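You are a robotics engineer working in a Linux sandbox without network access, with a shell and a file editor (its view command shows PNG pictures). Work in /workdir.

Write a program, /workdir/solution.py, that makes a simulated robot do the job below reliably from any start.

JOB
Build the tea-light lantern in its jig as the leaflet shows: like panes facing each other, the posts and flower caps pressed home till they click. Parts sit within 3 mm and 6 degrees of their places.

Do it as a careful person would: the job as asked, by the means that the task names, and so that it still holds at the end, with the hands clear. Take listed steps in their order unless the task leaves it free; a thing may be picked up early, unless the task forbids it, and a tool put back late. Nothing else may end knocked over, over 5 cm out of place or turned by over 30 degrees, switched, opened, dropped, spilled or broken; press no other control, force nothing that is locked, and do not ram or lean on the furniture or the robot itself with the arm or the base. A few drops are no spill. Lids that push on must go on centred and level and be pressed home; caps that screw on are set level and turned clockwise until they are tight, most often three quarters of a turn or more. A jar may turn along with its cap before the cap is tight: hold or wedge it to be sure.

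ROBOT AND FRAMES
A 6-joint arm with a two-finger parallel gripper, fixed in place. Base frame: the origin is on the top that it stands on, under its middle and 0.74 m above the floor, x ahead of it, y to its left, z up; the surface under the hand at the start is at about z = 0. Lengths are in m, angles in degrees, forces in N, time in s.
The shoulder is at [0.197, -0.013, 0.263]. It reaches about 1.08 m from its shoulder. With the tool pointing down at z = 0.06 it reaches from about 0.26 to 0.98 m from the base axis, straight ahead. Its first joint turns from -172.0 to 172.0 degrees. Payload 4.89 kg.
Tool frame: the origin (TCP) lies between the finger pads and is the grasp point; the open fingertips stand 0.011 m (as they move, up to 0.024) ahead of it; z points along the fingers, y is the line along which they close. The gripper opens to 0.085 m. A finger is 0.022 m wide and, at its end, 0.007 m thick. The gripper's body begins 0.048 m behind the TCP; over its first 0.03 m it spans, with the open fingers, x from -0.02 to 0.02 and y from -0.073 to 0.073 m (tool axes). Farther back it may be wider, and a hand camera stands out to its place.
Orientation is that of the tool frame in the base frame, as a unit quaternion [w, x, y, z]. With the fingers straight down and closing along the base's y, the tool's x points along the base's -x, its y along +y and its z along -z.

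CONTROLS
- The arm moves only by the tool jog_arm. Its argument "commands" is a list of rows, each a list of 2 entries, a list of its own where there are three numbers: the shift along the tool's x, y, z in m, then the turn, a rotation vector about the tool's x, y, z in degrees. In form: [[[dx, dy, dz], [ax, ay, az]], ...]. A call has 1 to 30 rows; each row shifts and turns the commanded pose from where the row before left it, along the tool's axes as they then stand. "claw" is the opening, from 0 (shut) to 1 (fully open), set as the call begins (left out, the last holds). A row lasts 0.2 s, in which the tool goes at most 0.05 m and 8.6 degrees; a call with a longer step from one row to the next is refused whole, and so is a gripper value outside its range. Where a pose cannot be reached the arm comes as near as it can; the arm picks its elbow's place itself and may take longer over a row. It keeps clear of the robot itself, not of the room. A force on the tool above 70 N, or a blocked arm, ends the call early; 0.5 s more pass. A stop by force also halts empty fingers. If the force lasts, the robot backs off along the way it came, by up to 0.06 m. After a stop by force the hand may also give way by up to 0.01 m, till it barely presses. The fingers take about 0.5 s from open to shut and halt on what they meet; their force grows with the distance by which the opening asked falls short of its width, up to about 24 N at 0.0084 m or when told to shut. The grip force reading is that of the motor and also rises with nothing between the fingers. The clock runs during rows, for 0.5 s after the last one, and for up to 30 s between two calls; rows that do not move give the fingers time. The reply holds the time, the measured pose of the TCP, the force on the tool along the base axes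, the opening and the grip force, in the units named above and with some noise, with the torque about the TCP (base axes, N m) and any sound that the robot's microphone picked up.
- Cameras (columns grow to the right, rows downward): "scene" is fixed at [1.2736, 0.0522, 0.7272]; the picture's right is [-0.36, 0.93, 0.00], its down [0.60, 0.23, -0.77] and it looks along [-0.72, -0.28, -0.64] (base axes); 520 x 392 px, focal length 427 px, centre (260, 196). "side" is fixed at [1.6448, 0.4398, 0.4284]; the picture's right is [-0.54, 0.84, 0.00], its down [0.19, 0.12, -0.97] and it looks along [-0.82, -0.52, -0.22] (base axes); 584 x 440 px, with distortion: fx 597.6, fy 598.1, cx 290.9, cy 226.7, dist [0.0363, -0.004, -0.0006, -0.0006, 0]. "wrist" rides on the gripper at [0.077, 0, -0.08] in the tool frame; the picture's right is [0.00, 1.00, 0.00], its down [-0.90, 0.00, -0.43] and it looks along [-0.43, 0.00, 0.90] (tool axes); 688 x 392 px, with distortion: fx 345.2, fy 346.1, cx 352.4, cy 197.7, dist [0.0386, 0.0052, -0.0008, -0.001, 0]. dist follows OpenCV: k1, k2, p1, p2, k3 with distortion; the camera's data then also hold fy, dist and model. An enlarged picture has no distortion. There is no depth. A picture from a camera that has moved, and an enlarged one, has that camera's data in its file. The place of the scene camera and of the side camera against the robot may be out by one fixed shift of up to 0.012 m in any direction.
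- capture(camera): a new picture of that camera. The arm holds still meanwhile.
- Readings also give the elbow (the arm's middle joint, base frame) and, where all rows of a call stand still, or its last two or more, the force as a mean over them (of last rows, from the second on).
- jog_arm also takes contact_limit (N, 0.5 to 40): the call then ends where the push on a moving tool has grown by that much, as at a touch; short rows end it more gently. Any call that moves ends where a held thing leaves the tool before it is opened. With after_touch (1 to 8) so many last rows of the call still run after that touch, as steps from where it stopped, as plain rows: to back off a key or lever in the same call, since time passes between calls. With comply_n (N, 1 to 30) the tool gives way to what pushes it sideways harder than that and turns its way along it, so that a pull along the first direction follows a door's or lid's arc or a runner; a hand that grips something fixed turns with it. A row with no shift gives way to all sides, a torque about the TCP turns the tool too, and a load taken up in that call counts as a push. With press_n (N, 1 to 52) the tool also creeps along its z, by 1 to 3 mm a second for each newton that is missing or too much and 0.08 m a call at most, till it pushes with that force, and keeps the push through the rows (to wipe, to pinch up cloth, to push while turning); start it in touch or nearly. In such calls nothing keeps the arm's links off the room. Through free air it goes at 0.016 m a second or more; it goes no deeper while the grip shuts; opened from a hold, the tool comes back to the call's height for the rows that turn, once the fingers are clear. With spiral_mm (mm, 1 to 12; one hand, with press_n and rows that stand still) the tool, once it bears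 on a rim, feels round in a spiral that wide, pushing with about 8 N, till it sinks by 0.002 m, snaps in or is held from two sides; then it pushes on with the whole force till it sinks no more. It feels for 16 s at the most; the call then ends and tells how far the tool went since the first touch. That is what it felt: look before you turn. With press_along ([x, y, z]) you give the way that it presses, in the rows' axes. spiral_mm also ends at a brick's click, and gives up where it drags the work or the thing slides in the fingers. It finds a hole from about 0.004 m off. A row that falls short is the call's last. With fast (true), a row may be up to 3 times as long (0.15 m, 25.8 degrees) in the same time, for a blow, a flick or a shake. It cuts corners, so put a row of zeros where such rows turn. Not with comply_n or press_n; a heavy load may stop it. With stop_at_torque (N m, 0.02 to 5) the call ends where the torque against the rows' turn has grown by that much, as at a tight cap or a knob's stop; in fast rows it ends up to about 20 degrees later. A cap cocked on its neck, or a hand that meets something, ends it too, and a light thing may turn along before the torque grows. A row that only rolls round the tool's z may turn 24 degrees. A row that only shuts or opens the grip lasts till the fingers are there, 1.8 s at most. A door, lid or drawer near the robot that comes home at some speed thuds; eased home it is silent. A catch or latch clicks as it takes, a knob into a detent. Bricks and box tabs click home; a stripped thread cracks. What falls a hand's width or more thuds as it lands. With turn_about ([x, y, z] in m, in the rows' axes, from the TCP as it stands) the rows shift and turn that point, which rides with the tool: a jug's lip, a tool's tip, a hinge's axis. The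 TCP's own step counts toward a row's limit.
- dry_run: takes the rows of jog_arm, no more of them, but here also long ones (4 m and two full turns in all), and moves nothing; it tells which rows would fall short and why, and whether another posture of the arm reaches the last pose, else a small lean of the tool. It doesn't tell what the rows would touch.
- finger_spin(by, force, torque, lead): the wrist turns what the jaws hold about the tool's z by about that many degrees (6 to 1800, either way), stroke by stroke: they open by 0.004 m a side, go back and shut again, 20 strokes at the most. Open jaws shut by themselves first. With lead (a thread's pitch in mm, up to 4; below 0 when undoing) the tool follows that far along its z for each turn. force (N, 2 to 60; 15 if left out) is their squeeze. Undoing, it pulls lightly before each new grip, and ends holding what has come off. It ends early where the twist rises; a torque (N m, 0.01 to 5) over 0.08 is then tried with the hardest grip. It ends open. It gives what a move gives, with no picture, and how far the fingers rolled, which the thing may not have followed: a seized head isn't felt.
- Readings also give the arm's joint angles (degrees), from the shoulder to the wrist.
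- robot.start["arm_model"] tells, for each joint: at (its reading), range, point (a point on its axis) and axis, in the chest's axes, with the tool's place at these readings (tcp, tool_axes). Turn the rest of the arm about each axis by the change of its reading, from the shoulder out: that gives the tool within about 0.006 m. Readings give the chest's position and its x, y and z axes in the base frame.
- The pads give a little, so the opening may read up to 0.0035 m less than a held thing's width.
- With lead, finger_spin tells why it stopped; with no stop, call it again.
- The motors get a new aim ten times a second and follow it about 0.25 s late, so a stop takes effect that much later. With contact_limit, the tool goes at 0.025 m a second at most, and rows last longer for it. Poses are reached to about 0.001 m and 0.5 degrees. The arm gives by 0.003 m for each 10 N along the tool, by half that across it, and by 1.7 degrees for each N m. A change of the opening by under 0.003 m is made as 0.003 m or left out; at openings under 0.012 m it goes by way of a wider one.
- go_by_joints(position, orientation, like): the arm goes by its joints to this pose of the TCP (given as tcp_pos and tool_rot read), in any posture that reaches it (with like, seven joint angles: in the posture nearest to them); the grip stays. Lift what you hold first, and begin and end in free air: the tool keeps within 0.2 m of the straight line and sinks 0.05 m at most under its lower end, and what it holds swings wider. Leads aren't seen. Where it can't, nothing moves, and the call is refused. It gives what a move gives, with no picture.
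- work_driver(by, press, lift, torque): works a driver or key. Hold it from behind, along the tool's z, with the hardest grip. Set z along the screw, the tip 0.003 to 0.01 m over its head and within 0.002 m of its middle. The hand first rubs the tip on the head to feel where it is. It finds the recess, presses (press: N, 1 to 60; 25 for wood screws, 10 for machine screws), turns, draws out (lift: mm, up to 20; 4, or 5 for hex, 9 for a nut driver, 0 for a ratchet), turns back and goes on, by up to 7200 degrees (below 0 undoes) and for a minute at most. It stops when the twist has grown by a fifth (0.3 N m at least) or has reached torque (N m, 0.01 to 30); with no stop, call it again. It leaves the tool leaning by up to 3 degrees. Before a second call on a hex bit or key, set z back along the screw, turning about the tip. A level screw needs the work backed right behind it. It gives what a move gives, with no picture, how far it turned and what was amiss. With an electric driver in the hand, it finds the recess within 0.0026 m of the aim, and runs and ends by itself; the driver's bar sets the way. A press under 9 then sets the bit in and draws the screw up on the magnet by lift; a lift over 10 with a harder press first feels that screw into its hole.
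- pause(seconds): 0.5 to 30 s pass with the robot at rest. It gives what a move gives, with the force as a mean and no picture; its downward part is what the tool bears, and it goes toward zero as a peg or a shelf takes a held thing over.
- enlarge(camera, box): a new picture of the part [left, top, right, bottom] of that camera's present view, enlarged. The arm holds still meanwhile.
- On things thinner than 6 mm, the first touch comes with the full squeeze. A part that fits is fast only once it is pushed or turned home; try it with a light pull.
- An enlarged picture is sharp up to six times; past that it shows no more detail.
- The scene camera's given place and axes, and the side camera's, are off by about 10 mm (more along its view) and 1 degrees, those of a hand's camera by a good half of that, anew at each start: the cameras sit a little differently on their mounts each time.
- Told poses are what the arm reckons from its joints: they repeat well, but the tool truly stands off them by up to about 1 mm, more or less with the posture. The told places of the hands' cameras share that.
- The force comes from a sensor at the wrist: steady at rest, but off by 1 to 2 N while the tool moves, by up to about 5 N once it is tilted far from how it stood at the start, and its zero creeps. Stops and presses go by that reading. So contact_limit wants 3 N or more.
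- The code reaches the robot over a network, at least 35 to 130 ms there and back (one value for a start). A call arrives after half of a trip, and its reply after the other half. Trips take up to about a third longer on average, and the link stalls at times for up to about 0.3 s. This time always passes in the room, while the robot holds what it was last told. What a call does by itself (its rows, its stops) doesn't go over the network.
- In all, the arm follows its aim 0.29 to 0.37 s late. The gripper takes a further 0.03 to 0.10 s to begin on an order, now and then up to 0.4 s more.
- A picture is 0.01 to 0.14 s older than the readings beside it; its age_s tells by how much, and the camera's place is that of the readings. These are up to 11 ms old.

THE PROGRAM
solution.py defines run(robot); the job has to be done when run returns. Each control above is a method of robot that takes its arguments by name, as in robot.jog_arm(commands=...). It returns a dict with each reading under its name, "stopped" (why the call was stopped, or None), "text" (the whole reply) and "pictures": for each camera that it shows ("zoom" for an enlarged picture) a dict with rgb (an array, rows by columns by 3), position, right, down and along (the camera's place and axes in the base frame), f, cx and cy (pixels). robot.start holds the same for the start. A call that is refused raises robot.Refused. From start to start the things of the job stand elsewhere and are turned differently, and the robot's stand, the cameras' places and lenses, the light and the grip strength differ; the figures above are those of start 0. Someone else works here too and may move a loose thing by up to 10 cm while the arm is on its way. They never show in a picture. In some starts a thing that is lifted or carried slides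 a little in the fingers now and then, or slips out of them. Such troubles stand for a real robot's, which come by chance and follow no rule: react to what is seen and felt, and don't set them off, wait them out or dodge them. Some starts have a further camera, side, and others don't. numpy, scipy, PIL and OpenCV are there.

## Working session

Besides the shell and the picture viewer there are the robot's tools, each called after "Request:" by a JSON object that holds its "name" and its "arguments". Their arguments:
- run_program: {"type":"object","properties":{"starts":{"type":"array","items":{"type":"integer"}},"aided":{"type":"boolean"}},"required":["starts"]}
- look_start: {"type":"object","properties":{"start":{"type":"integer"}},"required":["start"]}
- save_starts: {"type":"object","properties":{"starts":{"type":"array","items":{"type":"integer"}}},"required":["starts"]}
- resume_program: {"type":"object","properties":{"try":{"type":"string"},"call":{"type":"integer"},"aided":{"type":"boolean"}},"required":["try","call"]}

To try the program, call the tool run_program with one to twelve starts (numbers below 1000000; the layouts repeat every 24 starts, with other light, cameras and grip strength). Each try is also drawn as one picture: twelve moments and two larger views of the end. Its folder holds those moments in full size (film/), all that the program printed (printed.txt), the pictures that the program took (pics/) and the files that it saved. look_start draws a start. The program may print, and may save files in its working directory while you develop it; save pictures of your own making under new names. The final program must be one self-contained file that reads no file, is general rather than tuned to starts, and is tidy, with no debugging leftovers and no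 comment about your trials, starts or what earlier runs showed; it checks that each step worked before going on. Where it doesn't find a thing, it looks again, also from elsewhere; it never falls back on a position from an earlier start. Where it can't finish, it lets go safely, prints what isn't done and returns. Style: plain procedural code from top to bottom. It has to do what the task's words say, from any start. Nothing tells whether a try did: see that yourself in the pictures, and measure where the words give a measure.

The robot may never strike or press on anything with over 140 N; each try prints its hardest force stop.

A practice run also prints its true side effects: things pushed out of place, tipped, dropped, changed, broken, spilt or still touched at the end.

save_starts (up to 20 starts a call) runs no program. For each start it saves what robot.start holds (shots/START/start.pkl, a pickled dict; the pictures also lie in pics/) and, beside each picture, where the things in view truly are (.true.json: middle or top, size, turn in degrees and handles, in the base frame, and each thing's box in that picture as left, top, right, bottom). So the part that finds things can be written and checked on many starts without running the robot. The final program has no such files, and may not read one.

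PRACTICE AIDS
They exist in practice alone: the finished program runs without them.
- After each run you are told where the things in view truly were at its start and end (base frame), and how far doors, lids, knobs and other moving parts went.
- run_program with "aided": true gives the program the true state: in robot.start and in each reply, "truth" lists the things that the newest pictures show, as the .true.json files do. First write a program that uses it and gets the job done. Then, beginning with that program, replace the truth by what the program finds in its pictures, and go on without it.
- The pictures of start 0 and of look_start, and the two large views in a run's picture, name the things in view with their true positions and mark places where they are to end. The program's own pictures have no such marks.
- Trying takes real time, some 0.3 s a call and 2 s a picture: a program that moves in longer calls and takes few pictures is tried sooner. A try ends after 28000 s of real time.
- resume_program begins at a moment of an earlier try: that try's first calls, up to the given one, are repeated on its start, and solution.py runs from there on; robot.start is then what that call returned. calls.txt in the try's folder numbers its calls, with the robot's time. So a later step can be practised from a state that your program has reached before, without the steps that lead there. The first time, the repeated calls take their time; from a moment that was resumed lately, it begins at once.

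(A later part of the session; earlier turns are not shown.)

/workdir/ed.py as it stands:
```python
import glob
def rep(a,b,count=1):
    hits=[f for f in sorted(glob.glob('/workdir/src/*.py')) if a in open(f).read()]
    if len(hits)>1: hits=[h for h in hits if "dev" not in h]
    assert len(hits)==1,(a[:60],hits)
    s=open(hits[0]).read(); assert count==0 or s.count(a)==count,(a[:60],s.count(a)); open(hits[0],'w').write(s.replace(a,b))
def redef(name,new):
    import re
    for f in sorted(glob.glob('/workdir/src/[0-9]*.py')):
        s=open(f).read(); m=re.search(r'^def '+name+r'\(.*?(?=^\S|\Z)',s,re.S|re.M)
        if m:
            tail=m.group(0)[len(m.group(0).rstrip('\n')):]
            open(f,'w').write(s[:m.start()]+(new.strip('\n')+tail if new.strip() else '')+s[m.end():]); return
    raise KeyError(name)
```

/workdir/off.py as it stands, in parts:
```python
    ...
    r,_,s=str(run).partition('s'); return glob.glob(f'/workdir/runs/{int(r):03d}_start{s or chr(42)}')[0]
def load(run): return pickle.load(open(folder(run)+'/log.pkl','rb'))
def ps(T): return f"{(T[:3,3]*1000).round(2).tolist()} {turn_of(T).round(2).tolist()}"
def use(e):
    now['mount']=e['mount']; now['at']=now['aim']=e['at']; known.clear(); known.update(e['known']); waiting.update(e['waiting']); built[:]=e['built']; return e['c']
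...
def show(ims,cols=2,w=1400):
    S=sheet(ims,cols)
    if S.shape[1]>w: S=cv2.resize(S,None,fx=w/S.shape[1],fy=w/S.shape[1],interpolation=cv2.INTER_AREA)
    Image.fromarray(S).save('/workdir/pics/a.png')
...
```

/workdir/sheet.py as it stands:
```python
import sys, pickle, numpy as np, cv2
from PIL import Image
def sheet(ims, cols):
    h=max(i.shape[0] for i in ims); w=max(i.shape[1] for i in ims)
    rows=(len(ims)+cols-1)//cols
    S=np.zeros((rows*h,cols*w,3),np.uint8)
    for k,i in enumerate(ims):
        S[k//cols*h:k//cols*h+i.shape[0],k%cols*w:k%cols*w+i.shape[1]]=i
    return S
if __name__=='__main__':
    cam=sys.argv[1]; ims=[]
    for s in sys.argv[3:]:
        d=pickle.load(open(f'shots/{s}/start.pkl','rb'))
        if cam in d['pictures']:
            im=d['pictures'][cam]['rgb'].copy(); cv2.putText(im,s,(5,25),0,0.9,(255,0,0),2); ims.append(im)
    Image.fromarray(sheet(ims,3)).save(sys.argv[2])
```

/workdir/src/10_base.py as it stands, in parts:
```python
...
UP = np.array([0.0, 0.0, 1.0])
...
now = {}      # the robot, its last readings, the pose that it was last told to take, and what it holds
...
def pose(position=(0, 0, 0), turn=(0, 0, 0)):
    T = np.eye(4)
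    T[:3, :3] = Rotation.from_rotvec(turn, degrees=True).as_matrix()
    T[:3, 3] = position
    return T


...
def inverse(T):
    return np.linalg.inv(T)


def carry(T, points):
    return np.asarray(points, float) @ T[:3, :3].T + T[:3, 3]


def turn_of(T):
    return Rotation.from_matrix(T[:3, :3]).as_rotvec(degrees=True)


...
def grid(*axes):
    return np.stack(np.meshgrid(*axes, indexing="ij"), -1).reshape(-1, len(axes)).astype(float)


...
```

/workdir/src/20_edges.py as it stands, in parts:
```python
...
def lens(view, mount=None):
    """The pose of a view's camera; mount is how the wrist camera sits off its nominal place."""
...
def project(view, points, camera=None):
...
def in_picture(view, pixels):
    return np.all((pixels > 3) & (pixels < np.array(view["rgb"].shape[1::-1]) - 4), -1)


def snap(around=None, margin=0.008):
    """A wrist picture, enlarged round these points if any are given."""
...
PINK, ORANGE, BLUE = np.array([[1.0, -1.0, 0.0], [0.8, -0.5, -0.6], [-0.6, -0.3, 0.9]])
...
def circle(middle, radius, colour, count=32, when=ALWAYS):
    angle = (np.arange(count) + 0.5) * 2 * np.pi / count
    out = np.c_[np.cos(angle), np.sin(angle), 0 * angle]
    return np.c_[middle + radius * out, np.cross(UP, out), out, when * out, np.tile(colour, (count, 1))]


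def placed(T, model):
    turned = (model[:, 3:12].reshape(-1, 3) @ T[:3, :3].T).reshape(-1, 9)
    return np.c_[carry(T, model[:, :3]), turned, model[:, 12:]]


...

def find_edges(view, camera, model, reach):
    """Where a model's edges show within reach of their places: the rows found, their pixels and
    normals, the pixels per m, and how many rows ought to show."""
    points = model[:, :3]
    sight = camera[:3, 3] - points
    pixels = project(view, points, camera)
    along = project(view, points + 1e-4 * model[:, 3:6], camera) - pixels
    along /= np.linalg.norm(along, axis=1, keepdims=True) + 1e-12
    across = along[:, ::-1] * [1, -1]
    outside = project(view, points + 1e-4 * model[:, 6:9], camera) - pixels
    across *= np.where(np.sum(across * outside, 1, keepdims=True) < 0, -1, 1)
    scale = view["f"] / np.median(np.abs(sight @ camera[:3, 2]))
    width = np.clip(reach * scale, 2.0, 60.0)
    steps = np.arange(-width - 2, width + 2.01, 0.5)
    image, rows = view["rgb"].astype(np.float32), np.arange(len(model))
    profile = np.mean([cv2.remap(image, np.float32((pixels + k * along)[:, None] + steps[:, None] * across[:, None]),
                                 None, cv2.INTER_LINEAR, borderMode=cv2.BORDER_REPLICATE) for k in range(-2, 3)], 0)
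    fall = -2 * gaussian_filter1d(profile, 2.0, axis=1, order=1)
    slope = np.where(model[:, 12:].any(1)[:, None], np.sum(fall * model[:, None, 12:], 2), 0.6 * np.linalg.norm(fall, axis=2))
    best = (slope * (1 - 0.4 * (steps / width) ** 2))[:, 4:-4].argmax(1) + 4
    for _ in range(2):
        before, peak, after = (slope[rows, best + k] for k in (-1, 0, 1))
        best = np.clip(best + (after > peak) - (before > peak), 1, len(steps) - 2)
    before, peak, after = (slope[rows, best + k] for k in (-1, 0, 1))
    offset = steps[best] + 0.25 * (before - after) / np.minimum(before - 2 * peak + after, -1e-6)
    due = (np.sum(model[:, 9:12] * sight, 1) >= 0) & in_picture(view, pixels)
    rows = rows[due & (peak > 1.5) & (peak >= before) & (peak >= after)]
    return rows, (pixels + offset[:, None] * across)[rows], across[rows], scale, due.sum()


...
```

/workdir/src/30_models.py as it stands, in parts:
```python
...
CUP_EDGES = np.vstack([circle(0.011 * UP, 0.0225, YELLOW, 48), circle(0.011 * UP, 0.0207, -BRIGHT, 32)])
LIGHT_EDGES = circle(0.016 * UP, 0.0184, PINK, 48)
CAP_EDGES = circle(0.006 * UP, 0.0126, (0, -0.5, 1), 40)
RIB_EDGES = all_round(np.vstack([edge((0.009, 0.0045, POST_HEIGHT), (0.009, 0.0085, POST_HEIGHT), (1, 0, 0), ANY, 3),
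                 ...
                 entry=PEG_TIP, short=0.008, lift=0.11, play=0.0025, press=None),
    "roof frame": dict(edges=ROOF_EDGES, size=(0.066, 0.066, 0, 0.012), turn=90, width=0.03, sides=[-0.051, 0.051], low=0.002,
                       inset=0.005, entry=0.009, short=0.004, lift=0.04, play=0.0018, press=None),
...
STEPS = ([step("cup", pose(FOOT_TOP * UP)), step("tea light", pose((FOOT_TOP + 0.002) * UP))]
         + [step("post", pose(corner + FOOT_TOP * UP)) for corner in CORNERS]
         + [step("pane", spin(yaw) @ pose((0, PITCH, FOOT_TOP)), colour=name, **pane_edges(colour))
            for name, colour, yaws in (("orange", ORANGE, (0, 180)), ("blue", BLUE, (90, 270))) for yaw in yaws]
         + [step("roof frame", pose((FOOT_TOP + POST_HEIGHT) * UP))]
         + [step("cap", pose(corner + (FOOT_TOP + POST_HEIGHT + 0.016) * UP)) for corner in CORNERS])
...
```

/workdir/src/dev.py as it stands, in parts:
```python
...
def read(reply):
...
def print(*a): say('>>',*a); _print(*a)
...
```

```bash
cd /workdir && python3 - <<'E'
from ed import *
s=open('src/20_edges.py').read()
a=s.index('def find_edges')
s=s[:a]+'''def shown(view, camera, model):
    """The rows of a model that face the camera: their pixels, the way out across them, and the pixels per m."""
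    points = model[:, :3]
    sight = camera[:3, 3] - points
    pixels = project(view, points, camera)
    along, out = (project(view, points + 1e-4 * model[:, k:k + 3], camera) - pixels for k in (3, 6))
    across = along[:, ::-1] * [1, -1] / (np.linalg.norm(along, axis=1, keepdims=True) + 1e-12)
    across *= np.where(np.sum(across * out, 1, keepdims=True) < 0, -1, 1)
    rows = np.flatnonzero((np.sum(model[:, 9:12] * sight, 1) >= 0) & in_picture(view, pixels))
    return rows, pixels[rows], across[rows], view["f"] / np.median(np.abs(sight @ camera[:3, 2]))


def contrast(fall, colours):
    """How strongly falls of red, green and blue (last axis) show edges of these colours."""
    return np.where(colours.any(-1), np.sum(fall * colours, -1), 0.6 * np.linalg.norm(fall, axis=-1))


def find_edges(view, camera, model, reach):
    """Where a model's edges show within reach of their places: the rows found, their pixels and
    normals, the pixels per m, and how many rows ought to show."""
    rows, pixels, across, scale = shown(view, camera, model)
    if not len(rows):
        return rows, pixels, across, scale, 0
    width = np.clip(reach * scale, 2.0, 60.0)
    steps = np.arange(-width - 2, width + 2.01, 0.5)
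    image, each, along = view["rgb"].astype(np.float32), np.arange(len(rows)), across[:, ::-1] * [1, -1]
    profile = np.mean([cv2.remap(image, np.float32((pixels + k * along)[:, None] + steps[:, None] * across[:, None]),
                                 None, cv2.INTER_LINEAR, borderMode=cv2.BORDER_REPLICATE) for k in range(-2, 3)], 0)
    slope = contrast(-2 * gaussian_filter1d(profile, 2.0, axis=1, order=1), model[rows, None, 12:])
    best = (slope * (1 - 0.4 * (steps / width) ** 2))[:, 4:-4].argmax(1) + 4
    for _ in range(2):
        before, peak, after = (slope[each, best + k] for k in (-1, 0, 1))
        best = np.clip(best + (after > peak) - (before > peak), 1, len(steps) - 2)
    before, peak, after = (slope[each, best + k] for k in (-1, 0, 1))
    offset = steps[best] + 0.25 * (before - after) / np.minimum(before - 2 * peak + after, -1e-6)
    clear = (peak > 1.5) & (peak >= before) & (peak >= after)
    return rows[clear], (pixels + offset[:, None] * across)[clear], across[clear], scale, len(rows)


def change(values):
    """The pose of three shifts in mm and three turns."""
    return pose(values[:3] / 1000, values[3:6])


def scan(view, model, T, spans):
    """Try the changes of a pose within these spans, about 1 mm apart: the one at which the edges show best."""
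    rows, _, across, scale = shown(view, lens(view), placed(T, model))
    if not len(rows):
        return np.zeros(6)
    points = model[rows, :3]
    steps = [1, 1, 1] + [np.degrees(0.001 / np.linalg.norm(np.delete(points, axis, 1), axis=1).max()) for axis in range(3)]
    tries = grid(*(step * np.arange(-(span // step), span // step + 1) for span, step in zip(spans, steps)))
    moved = points @ Rotation.from_rotvec(tries[:, 3:], degrees=True).as_matrix().transpose(0, 2, 1) + tries[:, None, :3] / 1000
    pixels = project(view, carry(T, moved))
    image = cv2.GaussianBlur(view["rgb"].astype(np.float32), (0, 0), max(0.7, 0.0003 * scale))
    inside, outside = (np.clip(np.rint(pixels + side * max(1, 0.0005 * scale) * across), 0, np.array(image.shape[1::-1]) - 1).astype(int)
                       for side in (-1, 1))
    fall = image[inside[..., 1], inside[..., 0]] - image[outside[..., 1], outside[..., 0]]
    evidence = np.tanh(np.maximum(contrast(fall, model[rows, 12:]), 0) / 15).mean(1)
    return tries[np.argmax(evidence - 0.015 * np.sum((tries / np.maximum(spans, 1e-6)) ** 2, 1))]


def fit(views, model, T, spans, reaches, start=(0,) * 6):
    """Lay an edge model on the views. spans are how far its pose may be off along and about its own
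    axes; six more of them fit the wrist camera's mount too. Gives the pose, the share of the edges
    that lie where it puts them, and the mount."""
    spans = np.array(spans, float)
    values, free = np.r_[start, np.zeros(6)], np.flatnonzero(spans)

    def varied(trial):
        values[free] = trial
        return T @ change(values[:6]), now["mount"] @ change(values[6:])

    def misses(trial):
        moved, mount = varied(trial)
        parts = [np.sum((project(view, carry(moved, model[rows, :3]), lens(view, mount)) - pixels) * across, 1) / scale * 1000
                 for view, (rows, pixels, across, scale, _) in zip(views, found)]
        return np.concatenate(parts + [np.repeat(0.1 * trial / spans[free], 50)])

    (moved, mount), share = varied(values[free]), 0.0
    for reach in reaches:
        found = [find_edges(view, lens(view, mount), placed(moved, model), reach) for view in views]
        if sum(len(rows) for rows, *_ in found) < 8:
            return T, 0.0, now["mount"]
        result = least_squares(misses, values[free], loss="cauchy", f_scale=200 * reach, xtol=1e-3, ftol=1e-4)
        moved, mount = varied(result.x)
        limit = np.concatenate([np.full(len(rows), max(0.25, 600 / scale)) for rows, _, _, scale, _ in found])
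        share = np.sum(np.abs(result.fun[:len(limit)]) < limit) / sum(count for *_, count in found)
    return moved, share, mount


def match(view, model, T, spans):
    """A model's pose in a view, and the share of its edges that show there."""
    return fit([view], model, T, spans, (0.0012, 0.0008, 0.0007), scan(view, model, T, spans))[:2]


def measure(model, T, spans):
    """Take a close picture and match a model to it."""
    return match(snap(carry(T, model[:, :3]), 0.003 + max(spans[:3]) / 1000), model, T, spans)
'''
open('src/20_edges.py','w').write(s)
rep('circle(0.016 * UP, 0.0184, PINK, 48)','circle(0.016 * UP, 0.0183, PINK, 48)')
rep('circle(0.006 * UP, 0.0126, (0, -0.5, 1), 40)','circle(0.0065 * UP, 0.01255, (0, -0.5, 1), 40)')
E
cat > t11.py <<'E'
from off import *
import collections,sys
np.set_printoptions(suppress=True,precision=1)
def parts(e):
    kind=e['tag'].split(' ',1)[1]; k=len(e['built'])-(e['tag'].startswith('check'))
    return STEPS[k]
def truth_near(e,part,T):
    sz=part['size']; c=(sz[2]+sz[3])/2*UP if part['kind']!='roof frame' else .0105*UP
    L=[t for t in e['truth'] or [] if part['kind'].split()[0] in t['name'] and 'stand' not in t['name']]
    t=min(L,key=lambda t:np.linalg.norm(t['centre']-carry(T,c))); return (carry(inverse(T),t['centre'])-c)*1000,t['tilt']
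def entries(pat,tag):
    for d in sorted(glob.glob(f'/workdir/runs/{pat}_start*')):
        for i,e in enumerate(pickle.load(open(d+'/log.pkl','rb'))):
            if e['tag'].startswith(tag) and 'T' in e: yield d.split('/')[-1].replace('_start','s').lstrip('0')+f':{i}',e
def stats(S):
    for k in S:
        a=np.array(S[k]); md=np.median(a,0); print(k,len(a),'med',md.round(2).tolist(),'sd',(1.48*np.median(abs(a-md),0)).round(2).tolist())
E
cat > t12.py <<'E'
from t11 import *
import time
S=collections.defaultdict(list)
SP={'post':(.9,.9,10,.4,7,1),'pane':(.5,.5,10,.3,7,.5),'roof frame':(2,1,6,5,3,.5),'cap':(3,2,6,15,20,0),'cup':(3,1,6,5,15,0),'tea light':(3,1,6,5,15,0)}
for name,e in entries('01[78]','measure_load'):
    part=parts(e); k=part['kind']; v=use(e); B=e['at']@e['load'][1]
    piv=pose((0,(inverse(e['load'][1]))[1,3],min(part['low']+.015,part['size'][3]/2 if k not in('post','pane') else 1)))
    model=part['edges'] if k!='pane' else np.vstack([part['edges'][:60],part['corners']])
    t0=time.time(); F,s=match(v,placed(inverse(piv),model),B@piv,SP[k]); D=inverse(B@piv)@F; F=F@inverse(piv); dt=time.time()-t0
    err,tilt=truth_near(e,part,F); S[k].append([*D[:3,3]*1000,*turn_of(D),*err,s,dt])
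    if abs(err[:2]).max()>1.7 or abs(err[2]-.3)>2 or abs(D[:3,3]).max()>.002 or abs(turn_of(D)).max()>1.2 or s<.5: print(name,k,D[:3,3]*1000,turn_of(D),round(s,2),'err',err,tilt)
stats(S)
E
python3 t12.py
```

```text
17s1:68 cap [ 0.8 -0.2 -0.3] [ 1.8 -0.4 -0. ] 0.92 err [-0.3  0.1 -0. ] 3
17s3:15 cup [ 1.   0.2 -0.4] [-1.4  1.7  0. ] 0.6 err [-2.2 -0.4 -0. ] 0
17s3:45 pane [0.  0.2 1.7] [ 0.  -0.1 -0.2] 0.68 err [-0.2 -0.9 -2.1] 0
17s5:49 pane [ 0.  -0.1 -1.8] [-0.  -0.2  0.1] 1.0 err [-0.3  0.2  2.4] 0
17s5:74 cap [-0.1 -0.1 -0.2] [-1.9 -0.3 -0. ] 0.9 err [-0.2  0.5  0.2] 2
18s10:60 pane [ 0.  -0.   3.6] [ 0.  -4.2  0. ] 1.0 err [-0.4  0.6  3.6] 4
18s10:80 cap [-0.4  0.3  2.3] [-10.1   0.7   0. ] 1.0 err [0.  0.5 0.2] 10
18s11:49 pane [-0.   0.  -4.2] [-0.   0.3 -0. ] 0.89 err [-0.4 -0.4  3.7] 0
18s11:84 cap [ 0.2  0.4 -2.4] [0.2 9.1 0. ] 0.42 err [ 0.4 -0.8  3.2] 2
18s3:15 cup [ 1.9  0.1 -1.2] [-1.1  2.2  0. ] 0.6 err [-2.8 -0.4  0.1] 0
18s3:57 pane [-0.1 -0.  -0.2] [ 0.  -1.7  0. ] 0.92 err [-1.6  0.8  0.4] 0
18s3:77 cap [-0.1 -0.2  0.7] [1.6 0.2 0. ] 1.0 err [-1.4  0.3  0.1] 1
18s4:46 pane [-0.  -0.1 -8.2] [0.  0.2 0.1] 0.97 err [-1.  -0.   2.2] 0
18s4:56 pane [0.  0.  3.2] [ 0.   0.2 -0. ] 0.56 err [ 0.9 -0.2 -2.6] 1
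18s4:61 pane [0.  0.1 2.4] [ 0.   0.5 -0.1] 0.69 err [ 0.8  0.7 -2.1] 0
18s4:86 cap [ 0.6 -0.1 -3.2] [-1.5  0.1  0. ] 1.0 err [-0.1  0.1 -0.4] 2
18s6:42 post [ 0.5  0.  -0.8] [-0.1  0.   0.1] 0.73 err [ 1.9 -0.   0.4] 0
18s6:47 pane [ 0.  -0.1  1.9] [-0.   0.2  0.1] 0.84 err [ 1.9  0.1 -2.3] 0
18s6:67 roof frame [-0.3  0.1  0.2] [0.1 0.4 0.1] 0.68 err [-0.4 -1.8  0.2] 0
18s6:77 cap [-0.6 -0.  -0.3] [-1.5  0.   0. ] 0.98 err [-0.5 -1.1 -0.1] 0
18s6:87 cap [-0.4  0.4 -0.5] [-5.3 -0.2  0. ] 1.0 err [-0.8 -0.9  0.5] 5
18s7:33 post [-0.3  0.  -4.7] [ 0.  -1.7  0.2] 0.68 err [-2.7  0.3  1.8] 3
18s7:35 post [-0.3  0.1 -4.8] [-0.  -2.  -0.1] 0.75 err [-2.2 -0.2  2.1] 3
18s7:65 pane [ 0.  -0.   2.4] [0.  0.1 0. ] 0.94 err [ 0.4  0.3 -2.2] 1
18s7:90 cap [ 0.2 -0.3 -0.1] [ 1.3 -0.3 -0. ] 1.0 err [-0.7  0.5  0.3] 2
18s8:44 pane [ 0.  -0.  -2.2] [0.  0.2 0. ] 0.97 err [-0.4 -0.4  1.3] 0
18s8:49 pane [-0.   0.  -2.8] [ 0.   0.2 -0. ] 0.97 err [-0.1  0.2  2.6] 0
18s8:69 cap [ 0.4 -0.1 -0.1] [ 1.2 -0.3 -0. ] 0.98 err [-0.2  0.6  0.9] 1
18s9:58 pane [-0.  -0.  -4.3] [-0.  0.  0.] 1.0 err [ 0.  -0.3 -1.1] 0
18s9:73 cap [-0.2 -0.2 -0.1] [ 2.5 -0.1 -0. ] 0.95 err [-0.3 -0.   0.5] 2
cup 12 med [0.39, -0.05, -0.39, -0.05, -0.1, 0.0, 0.01, 0.11, 0.13, 0.7, 0.25] sd [0.35, 0.1, 0.36, 0.24, 0.28, 0.0, 0.55, 0.46, 0.19, 0.02, 0.01]
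tea light 12 med [-0.0, -0.07, -0.04, 0.04, -0.35, 0.0, -0.09, 0.31, 0.23, 1.0, 0.09] sd [0.16, 0.06, 0.39, 0.27, 0.25, 0.0, 0.63, 0.2, 0.55, 0.0, 0.01]
post 50 med [0.31, -0.07, -0.66, 0.03, 0.13, -0.01, -0.56, 0.05, 0.59, 0.78, 0.02] sd [0.18, 0.11, 0.74, 0.1, 0.31, 0.11, 0.98, 0.42, 0.52, 0.05, 0.0]
pane 46 med [0.01, -0.02, -0.46, 0.0, 0.05, 0.01, -0.05, -0.01, 0.45, 0.97, 0.02] sd [0.02, 0.05, 1.2, 0.02, 0.27, 0.04, 0.52, 0.44, 1.43, 0.04, 0.0]
roof frame 11 med [-0.09, -0.11, 0.16, 0.13, -0.13, 0.07, 0.01, -0.18, 0.17, 0.72, 1.8] sd [0.29, 0.09, 0.45, 0.3, 0.29, 0.14, 0.36, 0.89, 0.3, 0.04, 0.56]
cap 40 med [-0.09, -0.09, -0.19, -0.11, -0.07, 0.0, -0.31, -0.06, 0.33, 1.0, 0.19] sd [0.2, 0.1, 0.31, 1.11, 0.4, 0.0, 0.37, 0.49, 0.41, 0.0, 0.01]
```

```bash
cd /workdir && wc -l src/*.py && cat src/10_base.py src/20_edges.py
```

```text
  135 src/10_base.py
  197 src/20_edges.py
   83 src/25_search.py
  121 src/30_models.py
  149 src/40_plan.py
   86 src/50_look.py
  206 src/60_job.py
   77 src/dev.py
 1054 total
"""Build the tea-light lantern: cup, tea light, posts, panes, roof frame and flower caps.

Things are found by their colours, measured by their edges with the wrist camera, measured again
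in the hand, set in by feel, and looked at once more. Lengths are in m, angles in degrees.
"""
import cv2
import numpy as np
from scipy.ndimage import gaussian_filter1d
from scipy.optimize import least_squares
from scipy.spatial.transform import Rotation

UP = np.array([0.0, 0.0, 1.0])

# The arm: first joint's axis, shoulder height, link lengths and wrist offsets.
AXIS, SHOULDER_Z = np.array([0.06, 0.0, 0.0]), 0.263
UPPER_ARM, FOREARM, SIDE_OFFSET, WRIST_LINK, TOOL_LENGTH = 0.425, 0.392, 0.134, 0.100, 0.242
FULL_OPENING = 0.0852

# The wrist camera's nominal place, and its right, down and along axes, in the tool frame.
LENS_AT = np.array([0.077, 0.0, -0.079])
LENS_AXES = Rotation.from_matrix(np.array([[0, 1, 0], [-0.9028, 0, -0.43], [-0.43, 0, 0.9028]]).T).as_matrix()

now = {}      # the robot, its last readings, the pose that it was last told to take, and what it holds
known = {}    # the poses of the things that have been found
seen_in = {}  # the wrist picture in which each of them was last found
waiting = {}  # for each kind of part, the places in its stand that are still filled
built = []    # the parts that are set in


class Trouble(Exception):
    """A step has not worked."""


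# ---------------------------------------------------------------- poses (4 x 4 matrices)

def pose(position=(0, 0, 0), turn=(0, 0, 0)):
    T = np.eye(4)
    T[:3, :3] = Rotation.from_rotvec(turn, degrees=True).as_matrix()
    T[:3, 3] = position
    return T


def spin(yaw):
    return pose(turn=yaw * UP)


def shifted(T, shift):
    moved = T.copy()
    moved[:3, 3] += shift
    return moved


def raised(T, height):
    return shifted(T, height * UP)


def inverse(T):
    return np.linalg.inv(T)


def carry(T, points):
    return np.asarray(points, float) @ T[:3, :3].T + T[:3, 3]


def turn_of(T):
    return Rotation.from_matrix(T[:3, :3]).as_rotvec(degrees=True)


def gap(A, B):
    return np.linalg.norm(A[:3, 3] - B[:3, 3])


def angle_between(A, B):
    return np.linalg.norm(turn_of(inverse(A) @ B))


def wrap(angle):
    return (angle + 180) % 360 - 180


def hand(position, heading, tilt=0.0):
    """Fingers down, the camera facing the heading, then the fingertips swung that way by tilt."""
    return pose(position, heading * UP) @ pose(turn=(0, 180 - tilt, 0))


def grid(*axes):
    return np.stack(np.meshgrid(*axes, indexing="ij"), -1).reshape(-1, len(axes)).astype(float)


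def copies(points, places):
    return (np.reshape(places, (-1, 1, 3)) + points).reshape(-1, 3)


# ---------------------------------------------------------------- moving the tool

def read(reply):
    w, x, y, z = reply["tool_rot"]
    now["at"] = pose(reply["tcp_pos"], Rotation.from_quat([x, y, z, w]).as_rotvec(degrees=True))
    now["width"] = reply["gripper_width"]
    now["clicked"] = now.get("clicked") or any(word in str(reply.get("heard")) for word in ("snap", "click"))
    return reply


def line(A, B, step=0.045):
    turn = turn_of(inverse(A) @ B)
    count = int(max(1, np.ceil(gap(A, B) / step), np.ceil(np.linalg.norm(turn) / 8.3)))
    return [shifted(A @ pose(turn=turn * k), (B - A)[:3, 3] * k) for k in np.arange(1, count + 1) / count]


def move(*poses, step=0.045, rest=0, opening=None, **options):
    """Take the tool through these poses, then stand still for some rows. Tells if it was stopped."""
    rows, last = [], now["aim"]
    for goal in poses:
        for T in line(last, goal, step):
            change, last = inverse(last) @ T, T
            rows.append([change[:3, 3].tolist(), turn_of(change).tolist()])
    rows += [[[0, 0, 0], [0, 0, 0]]] * rest
    if opening is not None:
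        options["claw"] = min(1.0, opening / FULL_OPENING)
    for first in range(0, len(rows), 30):
        stopped = read(now["robot"].jog_arm(commands=rows[first:first + 30], **options))["stopped"]
        if stopped:
            break
    on_aim = not stopped and gap(last, now["at"]) < 0.0008 and angle_between(last, now["at"]) < 0.5
    now["aim"] = last if on_aim else now["at"]
    if now["load"] and opening is None and ("left the tool" in str(stopped) or now["width"] < 0.001):
        now["load"] = None
        raise Trouble("the part slipped out of the fingers")
    return bool(stopped)


def fingertip(opening):
    """How far the fingertips stand ahead of the TCP at an opening."""
    return np.interp(opening, [0, 0.02, 0.032, 0.047, 0.06, 0.072, 0.085],
                     [0.0238, 0.0237, 0.023, 0.0215, 0.019, 0.016, 0.011])


# ---------------------------------------------------------------- pictures

def view_of(picture, tool=None):
    """A picture with its camera's told pose; for the wrist camera, with the tool's pose too."""
    view = dict(picture, told=pose(picture["position"]))
    view["told"][:3, :3] = Rotation.from_matrix(np.c_[picture["right"], picture["down"], picture["along"]]).as_matrix()
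    if tool is not None:
        view["tool"] = pose(tool[:3, 3])
        view["tool"][:3, :3] = view["told"][:3, :3] @ LENS_AXES.T
    return view


def lens(view, mount=None):
    """The pose of a view's camera; mount is how the wrist camera sits off its nominal place."""
    if "tool" not in view:
        return view["told"]
    T = pose(LENS_AT)
    T[:3, :3] = LENS_AXES
    return view["tool"] @ T @ (now["mount"] if mount is None else mount)


def project(view, points, camera=None):
    d = carry(inverse(lens(view) if camera is None else camera), points)
    depth = np.maximum(d[..., 2], 1e-3)
    x, y = d[..., 0] / depth, d[..., 1] / depth
    if "dist" in view:
        k1, k2, p1, p2, k3 = view["dist"]
        r = np.minimum(x * x + y * y, 4.0)
        g = 1 + r * (k1 + r * (k2 + r * k3))
        x, y = x * g + 2 * p1 * x * y + p2 * (r + 2 * x * x), y * g + p1 * (r + 2 * y * y) + 2 * p2 * x * y
    return np.stack([view["f"] * x + view["cx"] - 0.5, view.get("fy", view["f"]) * y + view["cy"] - 0.5], -1)


def in_picture(view, pixels):
    return np.all((pixels > 3) & (pixels < np.array(view["rgb"].shape[1::-1]) - 4), -1)


def snap(around=None, margin=0.008):
    """A wrist picture, enlarged round these points if any are given."""
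    robot = now["robot"]
    if around is not None:
        frame = dict(now["frame"], tool=now["at"])
        pixels = project(frame, around)
        pad = margin * frame["f"] / np.linalg.norm(np.mean(around, 0) - lens(frame)[:3, 3])
        size = np.array(frame["rgb"].shape[1::-1], float)
        low, high = pixels.min(0) - pad, pixels.max(0) + pad
        half = size * np.clip(((high - low) / size).max(), 1 / 6, 1) / 2
        if half[0] < 0.45 * size[0]:
            middle = np.clip((low + high) / 2, half + 0.01, size - half - 0.01)
            reply = robot.enlarge(camera="wrist", box=[*(middle - half).tolist(), *(middle + half).tolist()])
            return view_of(reply["pictures"]["zoom"], now["at"])
    now["frame"] = robot.capture(camera="wrist")["pictures"]["wrist"]
    return view_of(now["frame"], now["at"])


# ---------------------------------------------------------------- measuring things by their edges
# A row of an edge model is a point on an edge, the edge's direction, the way out across it, a
# direction that must face the camera (or zeros), and the colour that falls off on the way out.

BRIGHT, WARM, YELLOW, ANY = np.array([[0.4, 0.4, 0.2], [1.0, -0.6, -0.4], [0.4, 0.6, -0.7], [0, 0, 0]])
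PINK, ORANGE, BLUE = np.array([[1.0, -1.0, 0.0], [0.8, -0.5, -0.6], [-0.6, -0.3, 0.9]])
ALWAYS, SIDE_SEEN, SIDE_HIDDEN = 0, 1, -1


def edge(start, end, out, colour, count=8, facing=(0, 0, 0)):
    start, end = np.array([start, end], float)
    along = (end - start) / np.linalg.norm(end - start)
    points = start + np.outer((np.arange(count) + 0.5) / count, end - start)
    return np.c_[points, np.tile(np.r_[along, out, facing, colour], (count, 1))]


def oblong(middle, half_x, half_y, colour, count=8, when=ALWAYS, part=0.8):
    rows = []
    for out in np.array([[1, 0, 0], [0, 1, 0], [-1, 0, 0], [0, -1, 0]]):
        centre = middle + out * [half_x, half_y, 0]
        reach = np.cross(UP, out) * [half_x, half_y, 0] * part
        rows.append(edge(centre - reach, centre + reach, out, colour, count, when * out))
    return np.vstack(rows)


def circle(middle, radius, colour, count=32, when=ALWAYS):
    angle = (np.arange(count) + 0.5) * 2 * np.pi / count
    out = np.c_[np.cos(angle), np.sin(angle), 0 * angle]
    return np.c_[middle + radius * out, np.cross(UP, out), out, when * out, np.tile(colour, (count, 1))]


def placed(T, model):
    turned = (model[:, 3:12].reshape(-1, 3) @ T[:3, :3].T).reshape(-1, 9)
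    return np.c_[carry(T, model[:, :3]), turned, model[:, 12:]]


def all_round(model, turn=90):
    both = np.vstack([model, placed(np.diag([1.0, -1, 1, 1]), model)])
    return np.vstack([placed(spin(yaw), both) for yaw in range(0, 360, turn)])


def shown(view, camera, model):
    """The rows of a model that face the camera: their pixels, the way out across them, and the pixels per m."""
    points = model[:, :3]
    sight = camera[:3, 3] - points
    pixels = project(view, points, camera)
    along, out = (project(view, points + 1e-4 * model[:, k:k + 3], camera) - pixels for k in (3, 6))
    across = along[:, ::-1] * [1, -1] / (np.linalg.norm(along, axis=1, keepdims=True) + 1e-12)
    across *= np.where(np.sum(across * out, 1, keepdims=True) < 0, -1, 1)
    rows = np.flatnonzero((np.sum(model[:, 9:12] * sight, 1) >= 0) & in_picture(view, pixels))
    return rows, pixels[rows], across[rows], view["f"] / np.median(np.abs(sight @ camera[:3, 2]))


def contrast(fall, colours):
    """How strongly falls of red, green and blue (last axis) show edges of these colours."""
    return np.where(colours.any(-1), np.sum(fall * colours, -1), 0.6 * np.linalg.norm(fall, axis=-1))


def find_edges(view, camera, model, reach):
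    """Where a model's edges show within reach of their places: the rows found, their pixels and
    normals, the pixels per m, and how many rows ought to show."""
    rows, pixels, across, scale = shown(view, camera, model)
    if not len(rows):
        return rows, pixels, across, scale, 0
    width = np.clip(reach * scale, 2.0, 60.0)
    steps = np.arange(-width - 2, width + 2.01, 0.5)
    image, each, along = view["rgb"].astype(np.float32), np.arange(len(rows)), across[:, ::-1] * [1, -1]
    profile = np.mean([cv2.remap(image, np.float32((pixels + k * along)[:, None] + steps[:, None] * across[:, None]),
                                 None, cv2.INTER_LINEAR, borderMode=cv2.BORDER_REPLICATE) for k in range(-2, 3)], 0)
    slope = contrast(-2 * gaussian_filter1d(profile, 2.0, axis=1, order=1), model[rows, None, 12:])
    best = (slope * (1 - 0.4 * (steps / width) ** 2))[:, 4:-4].argmax(1) + 4
    for _ in range(2):
        before, peak, after = (slope[each, best + k] for k in (-1, 0, 1))
        best = np.clip(best + (after > peak) - (before > peak), 1, len(steps) - 2)
    before, peak, after = (slope[each, best + k] for k in (-1, 0, 1))
    offset = steps[best] + 0.25 * (before - after) / np.minimum(before - 2 * peak + after, -1e-6)
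    clear = (peak > 1.5) & (peak >= before) & (peak >= after)
    return rows[clear], (pixels + offset[:, None] * across)[clear], across[clear], scale, len(rows)


def change(values):
    """The pose of three shifts in mm and three turns."""
    return pose(values[:3] / 1000, values[3:6])


def scan(view, model, T, spans):
    """Try the changes of a pose within these spans, about 1 mm apart: the one at which the edges show best."""
    rows, _, across, scale = shown(view, lens(view), placed(T, model))
    if not len(rows):
        return np.zeros(6)
    points = model[rows, :3]
    steps = [1, 1, 1] + [np.degrees(0.001 / np.linalg.norm(np.delete(points, axis, 1), axis=1).max()) for axis in range(3)]
    tries = grid(*(step * np.arange(-(span // step), span // step + 1) for span, step in zip(spans, steps)))
    moved = points @ Rotation.from_rotvec(tries[:, 3:], degrees=True).as_matrix().transpose(0, 2, 1) + tries[:, None, :3] / 1000
    pixels = project(view, carry(T, moved))
    image = cv2.GaussianBlur(view["rgb"].astype(np.float32), (0, 0), max(0.7, 0.0003 * scale))
    inside, outside = (np.clip(np.rint(pixels + side * max(1, 0.0005 * scale) * across), 0, np.array(image.shape[1::-1]) - 1).astype(int)
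                       for side in (-1, 1))
    fall = image[inside[..., 1], inside[..., 0]] - image[outside[..., 1], outside[..., 0]]
    evidence = np.tanh(np.maximum(contrast(fall, model[rows, 12:]), 0) / 15).mean(1)
    return tries[np.argmax(evidence - 0.015 * np.sum((tries / np.maximum(spans, 1e-6)) ** 2, 1))]


def fit(views, model, T, spans, reaches, start=(0,) * 6):
    """Lay an edge model on the views. spans are how far its pose may be off along and about its own
    axes; six more of them fit the wrist camera's mount too. Gives the pose, the share of the edges
    that lie where it puts them, and the mount."""
    spans = np.array(spans, float)
    values, free = np.r_[start, np.zeros(6)], np.flatnonzero(spans)

    def varied(trial):
        values[free] = trial
        return T @ change(values[:6]), now["mount"] @ change(values[6:])

    def misses(trial):
        moved, mount = varied(trial)
        parts = [np.sum((project(view, carry(moved, model[rows, :3]), lens(view, mount)) - pixels) * across, 1) / scale * 1000
                 for view, (rows, pixels, across, scale, _) in zip(views, found)]
        return np.concatenate(parts + [np.repeat(0.1 * trial / spans[free], 50)])

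    (moved, mount), share = varied(values[free]), 0.0
    for reach in reaches:
        found = [find_edges(view, lens(view, mount), placed(moved, model), reach) for view in views]
        if sum(len(rows) for rows, *_ in found) < 8:
            return T, 0.0, now["mount"]
        result = least_squares(misses, values[free], loss="cauchy", f_scale=200 * reach, xtol=1e-3, ftol=1e-4)
        moved, mount = varied(result.x)
        limit = np.concatenate([np.full(len(rows), max(0.25, 600 / scale)) for rows, _, _, scale, _ in found])
        share = np.sum(np.abs(result.fun[:len(limit)]) < limit) / sum(count for *_, count in found)
    return moved, share, mount


def match(view, model, T, spans):
    """A model's pose in a view, and the share of its edges that show there."""
    return fit([view], model, T, spans, (0.0012, 0.0008, 0.0007), scan(view, model, T, spans))[:2]


def measure(model, T, spans):
    """Take a close picture and match a model to it."""
    return match(snap(carry(T, model[:, :3]), 0.003 + max(spans[:3]) / 1000), model, T, spans)
```

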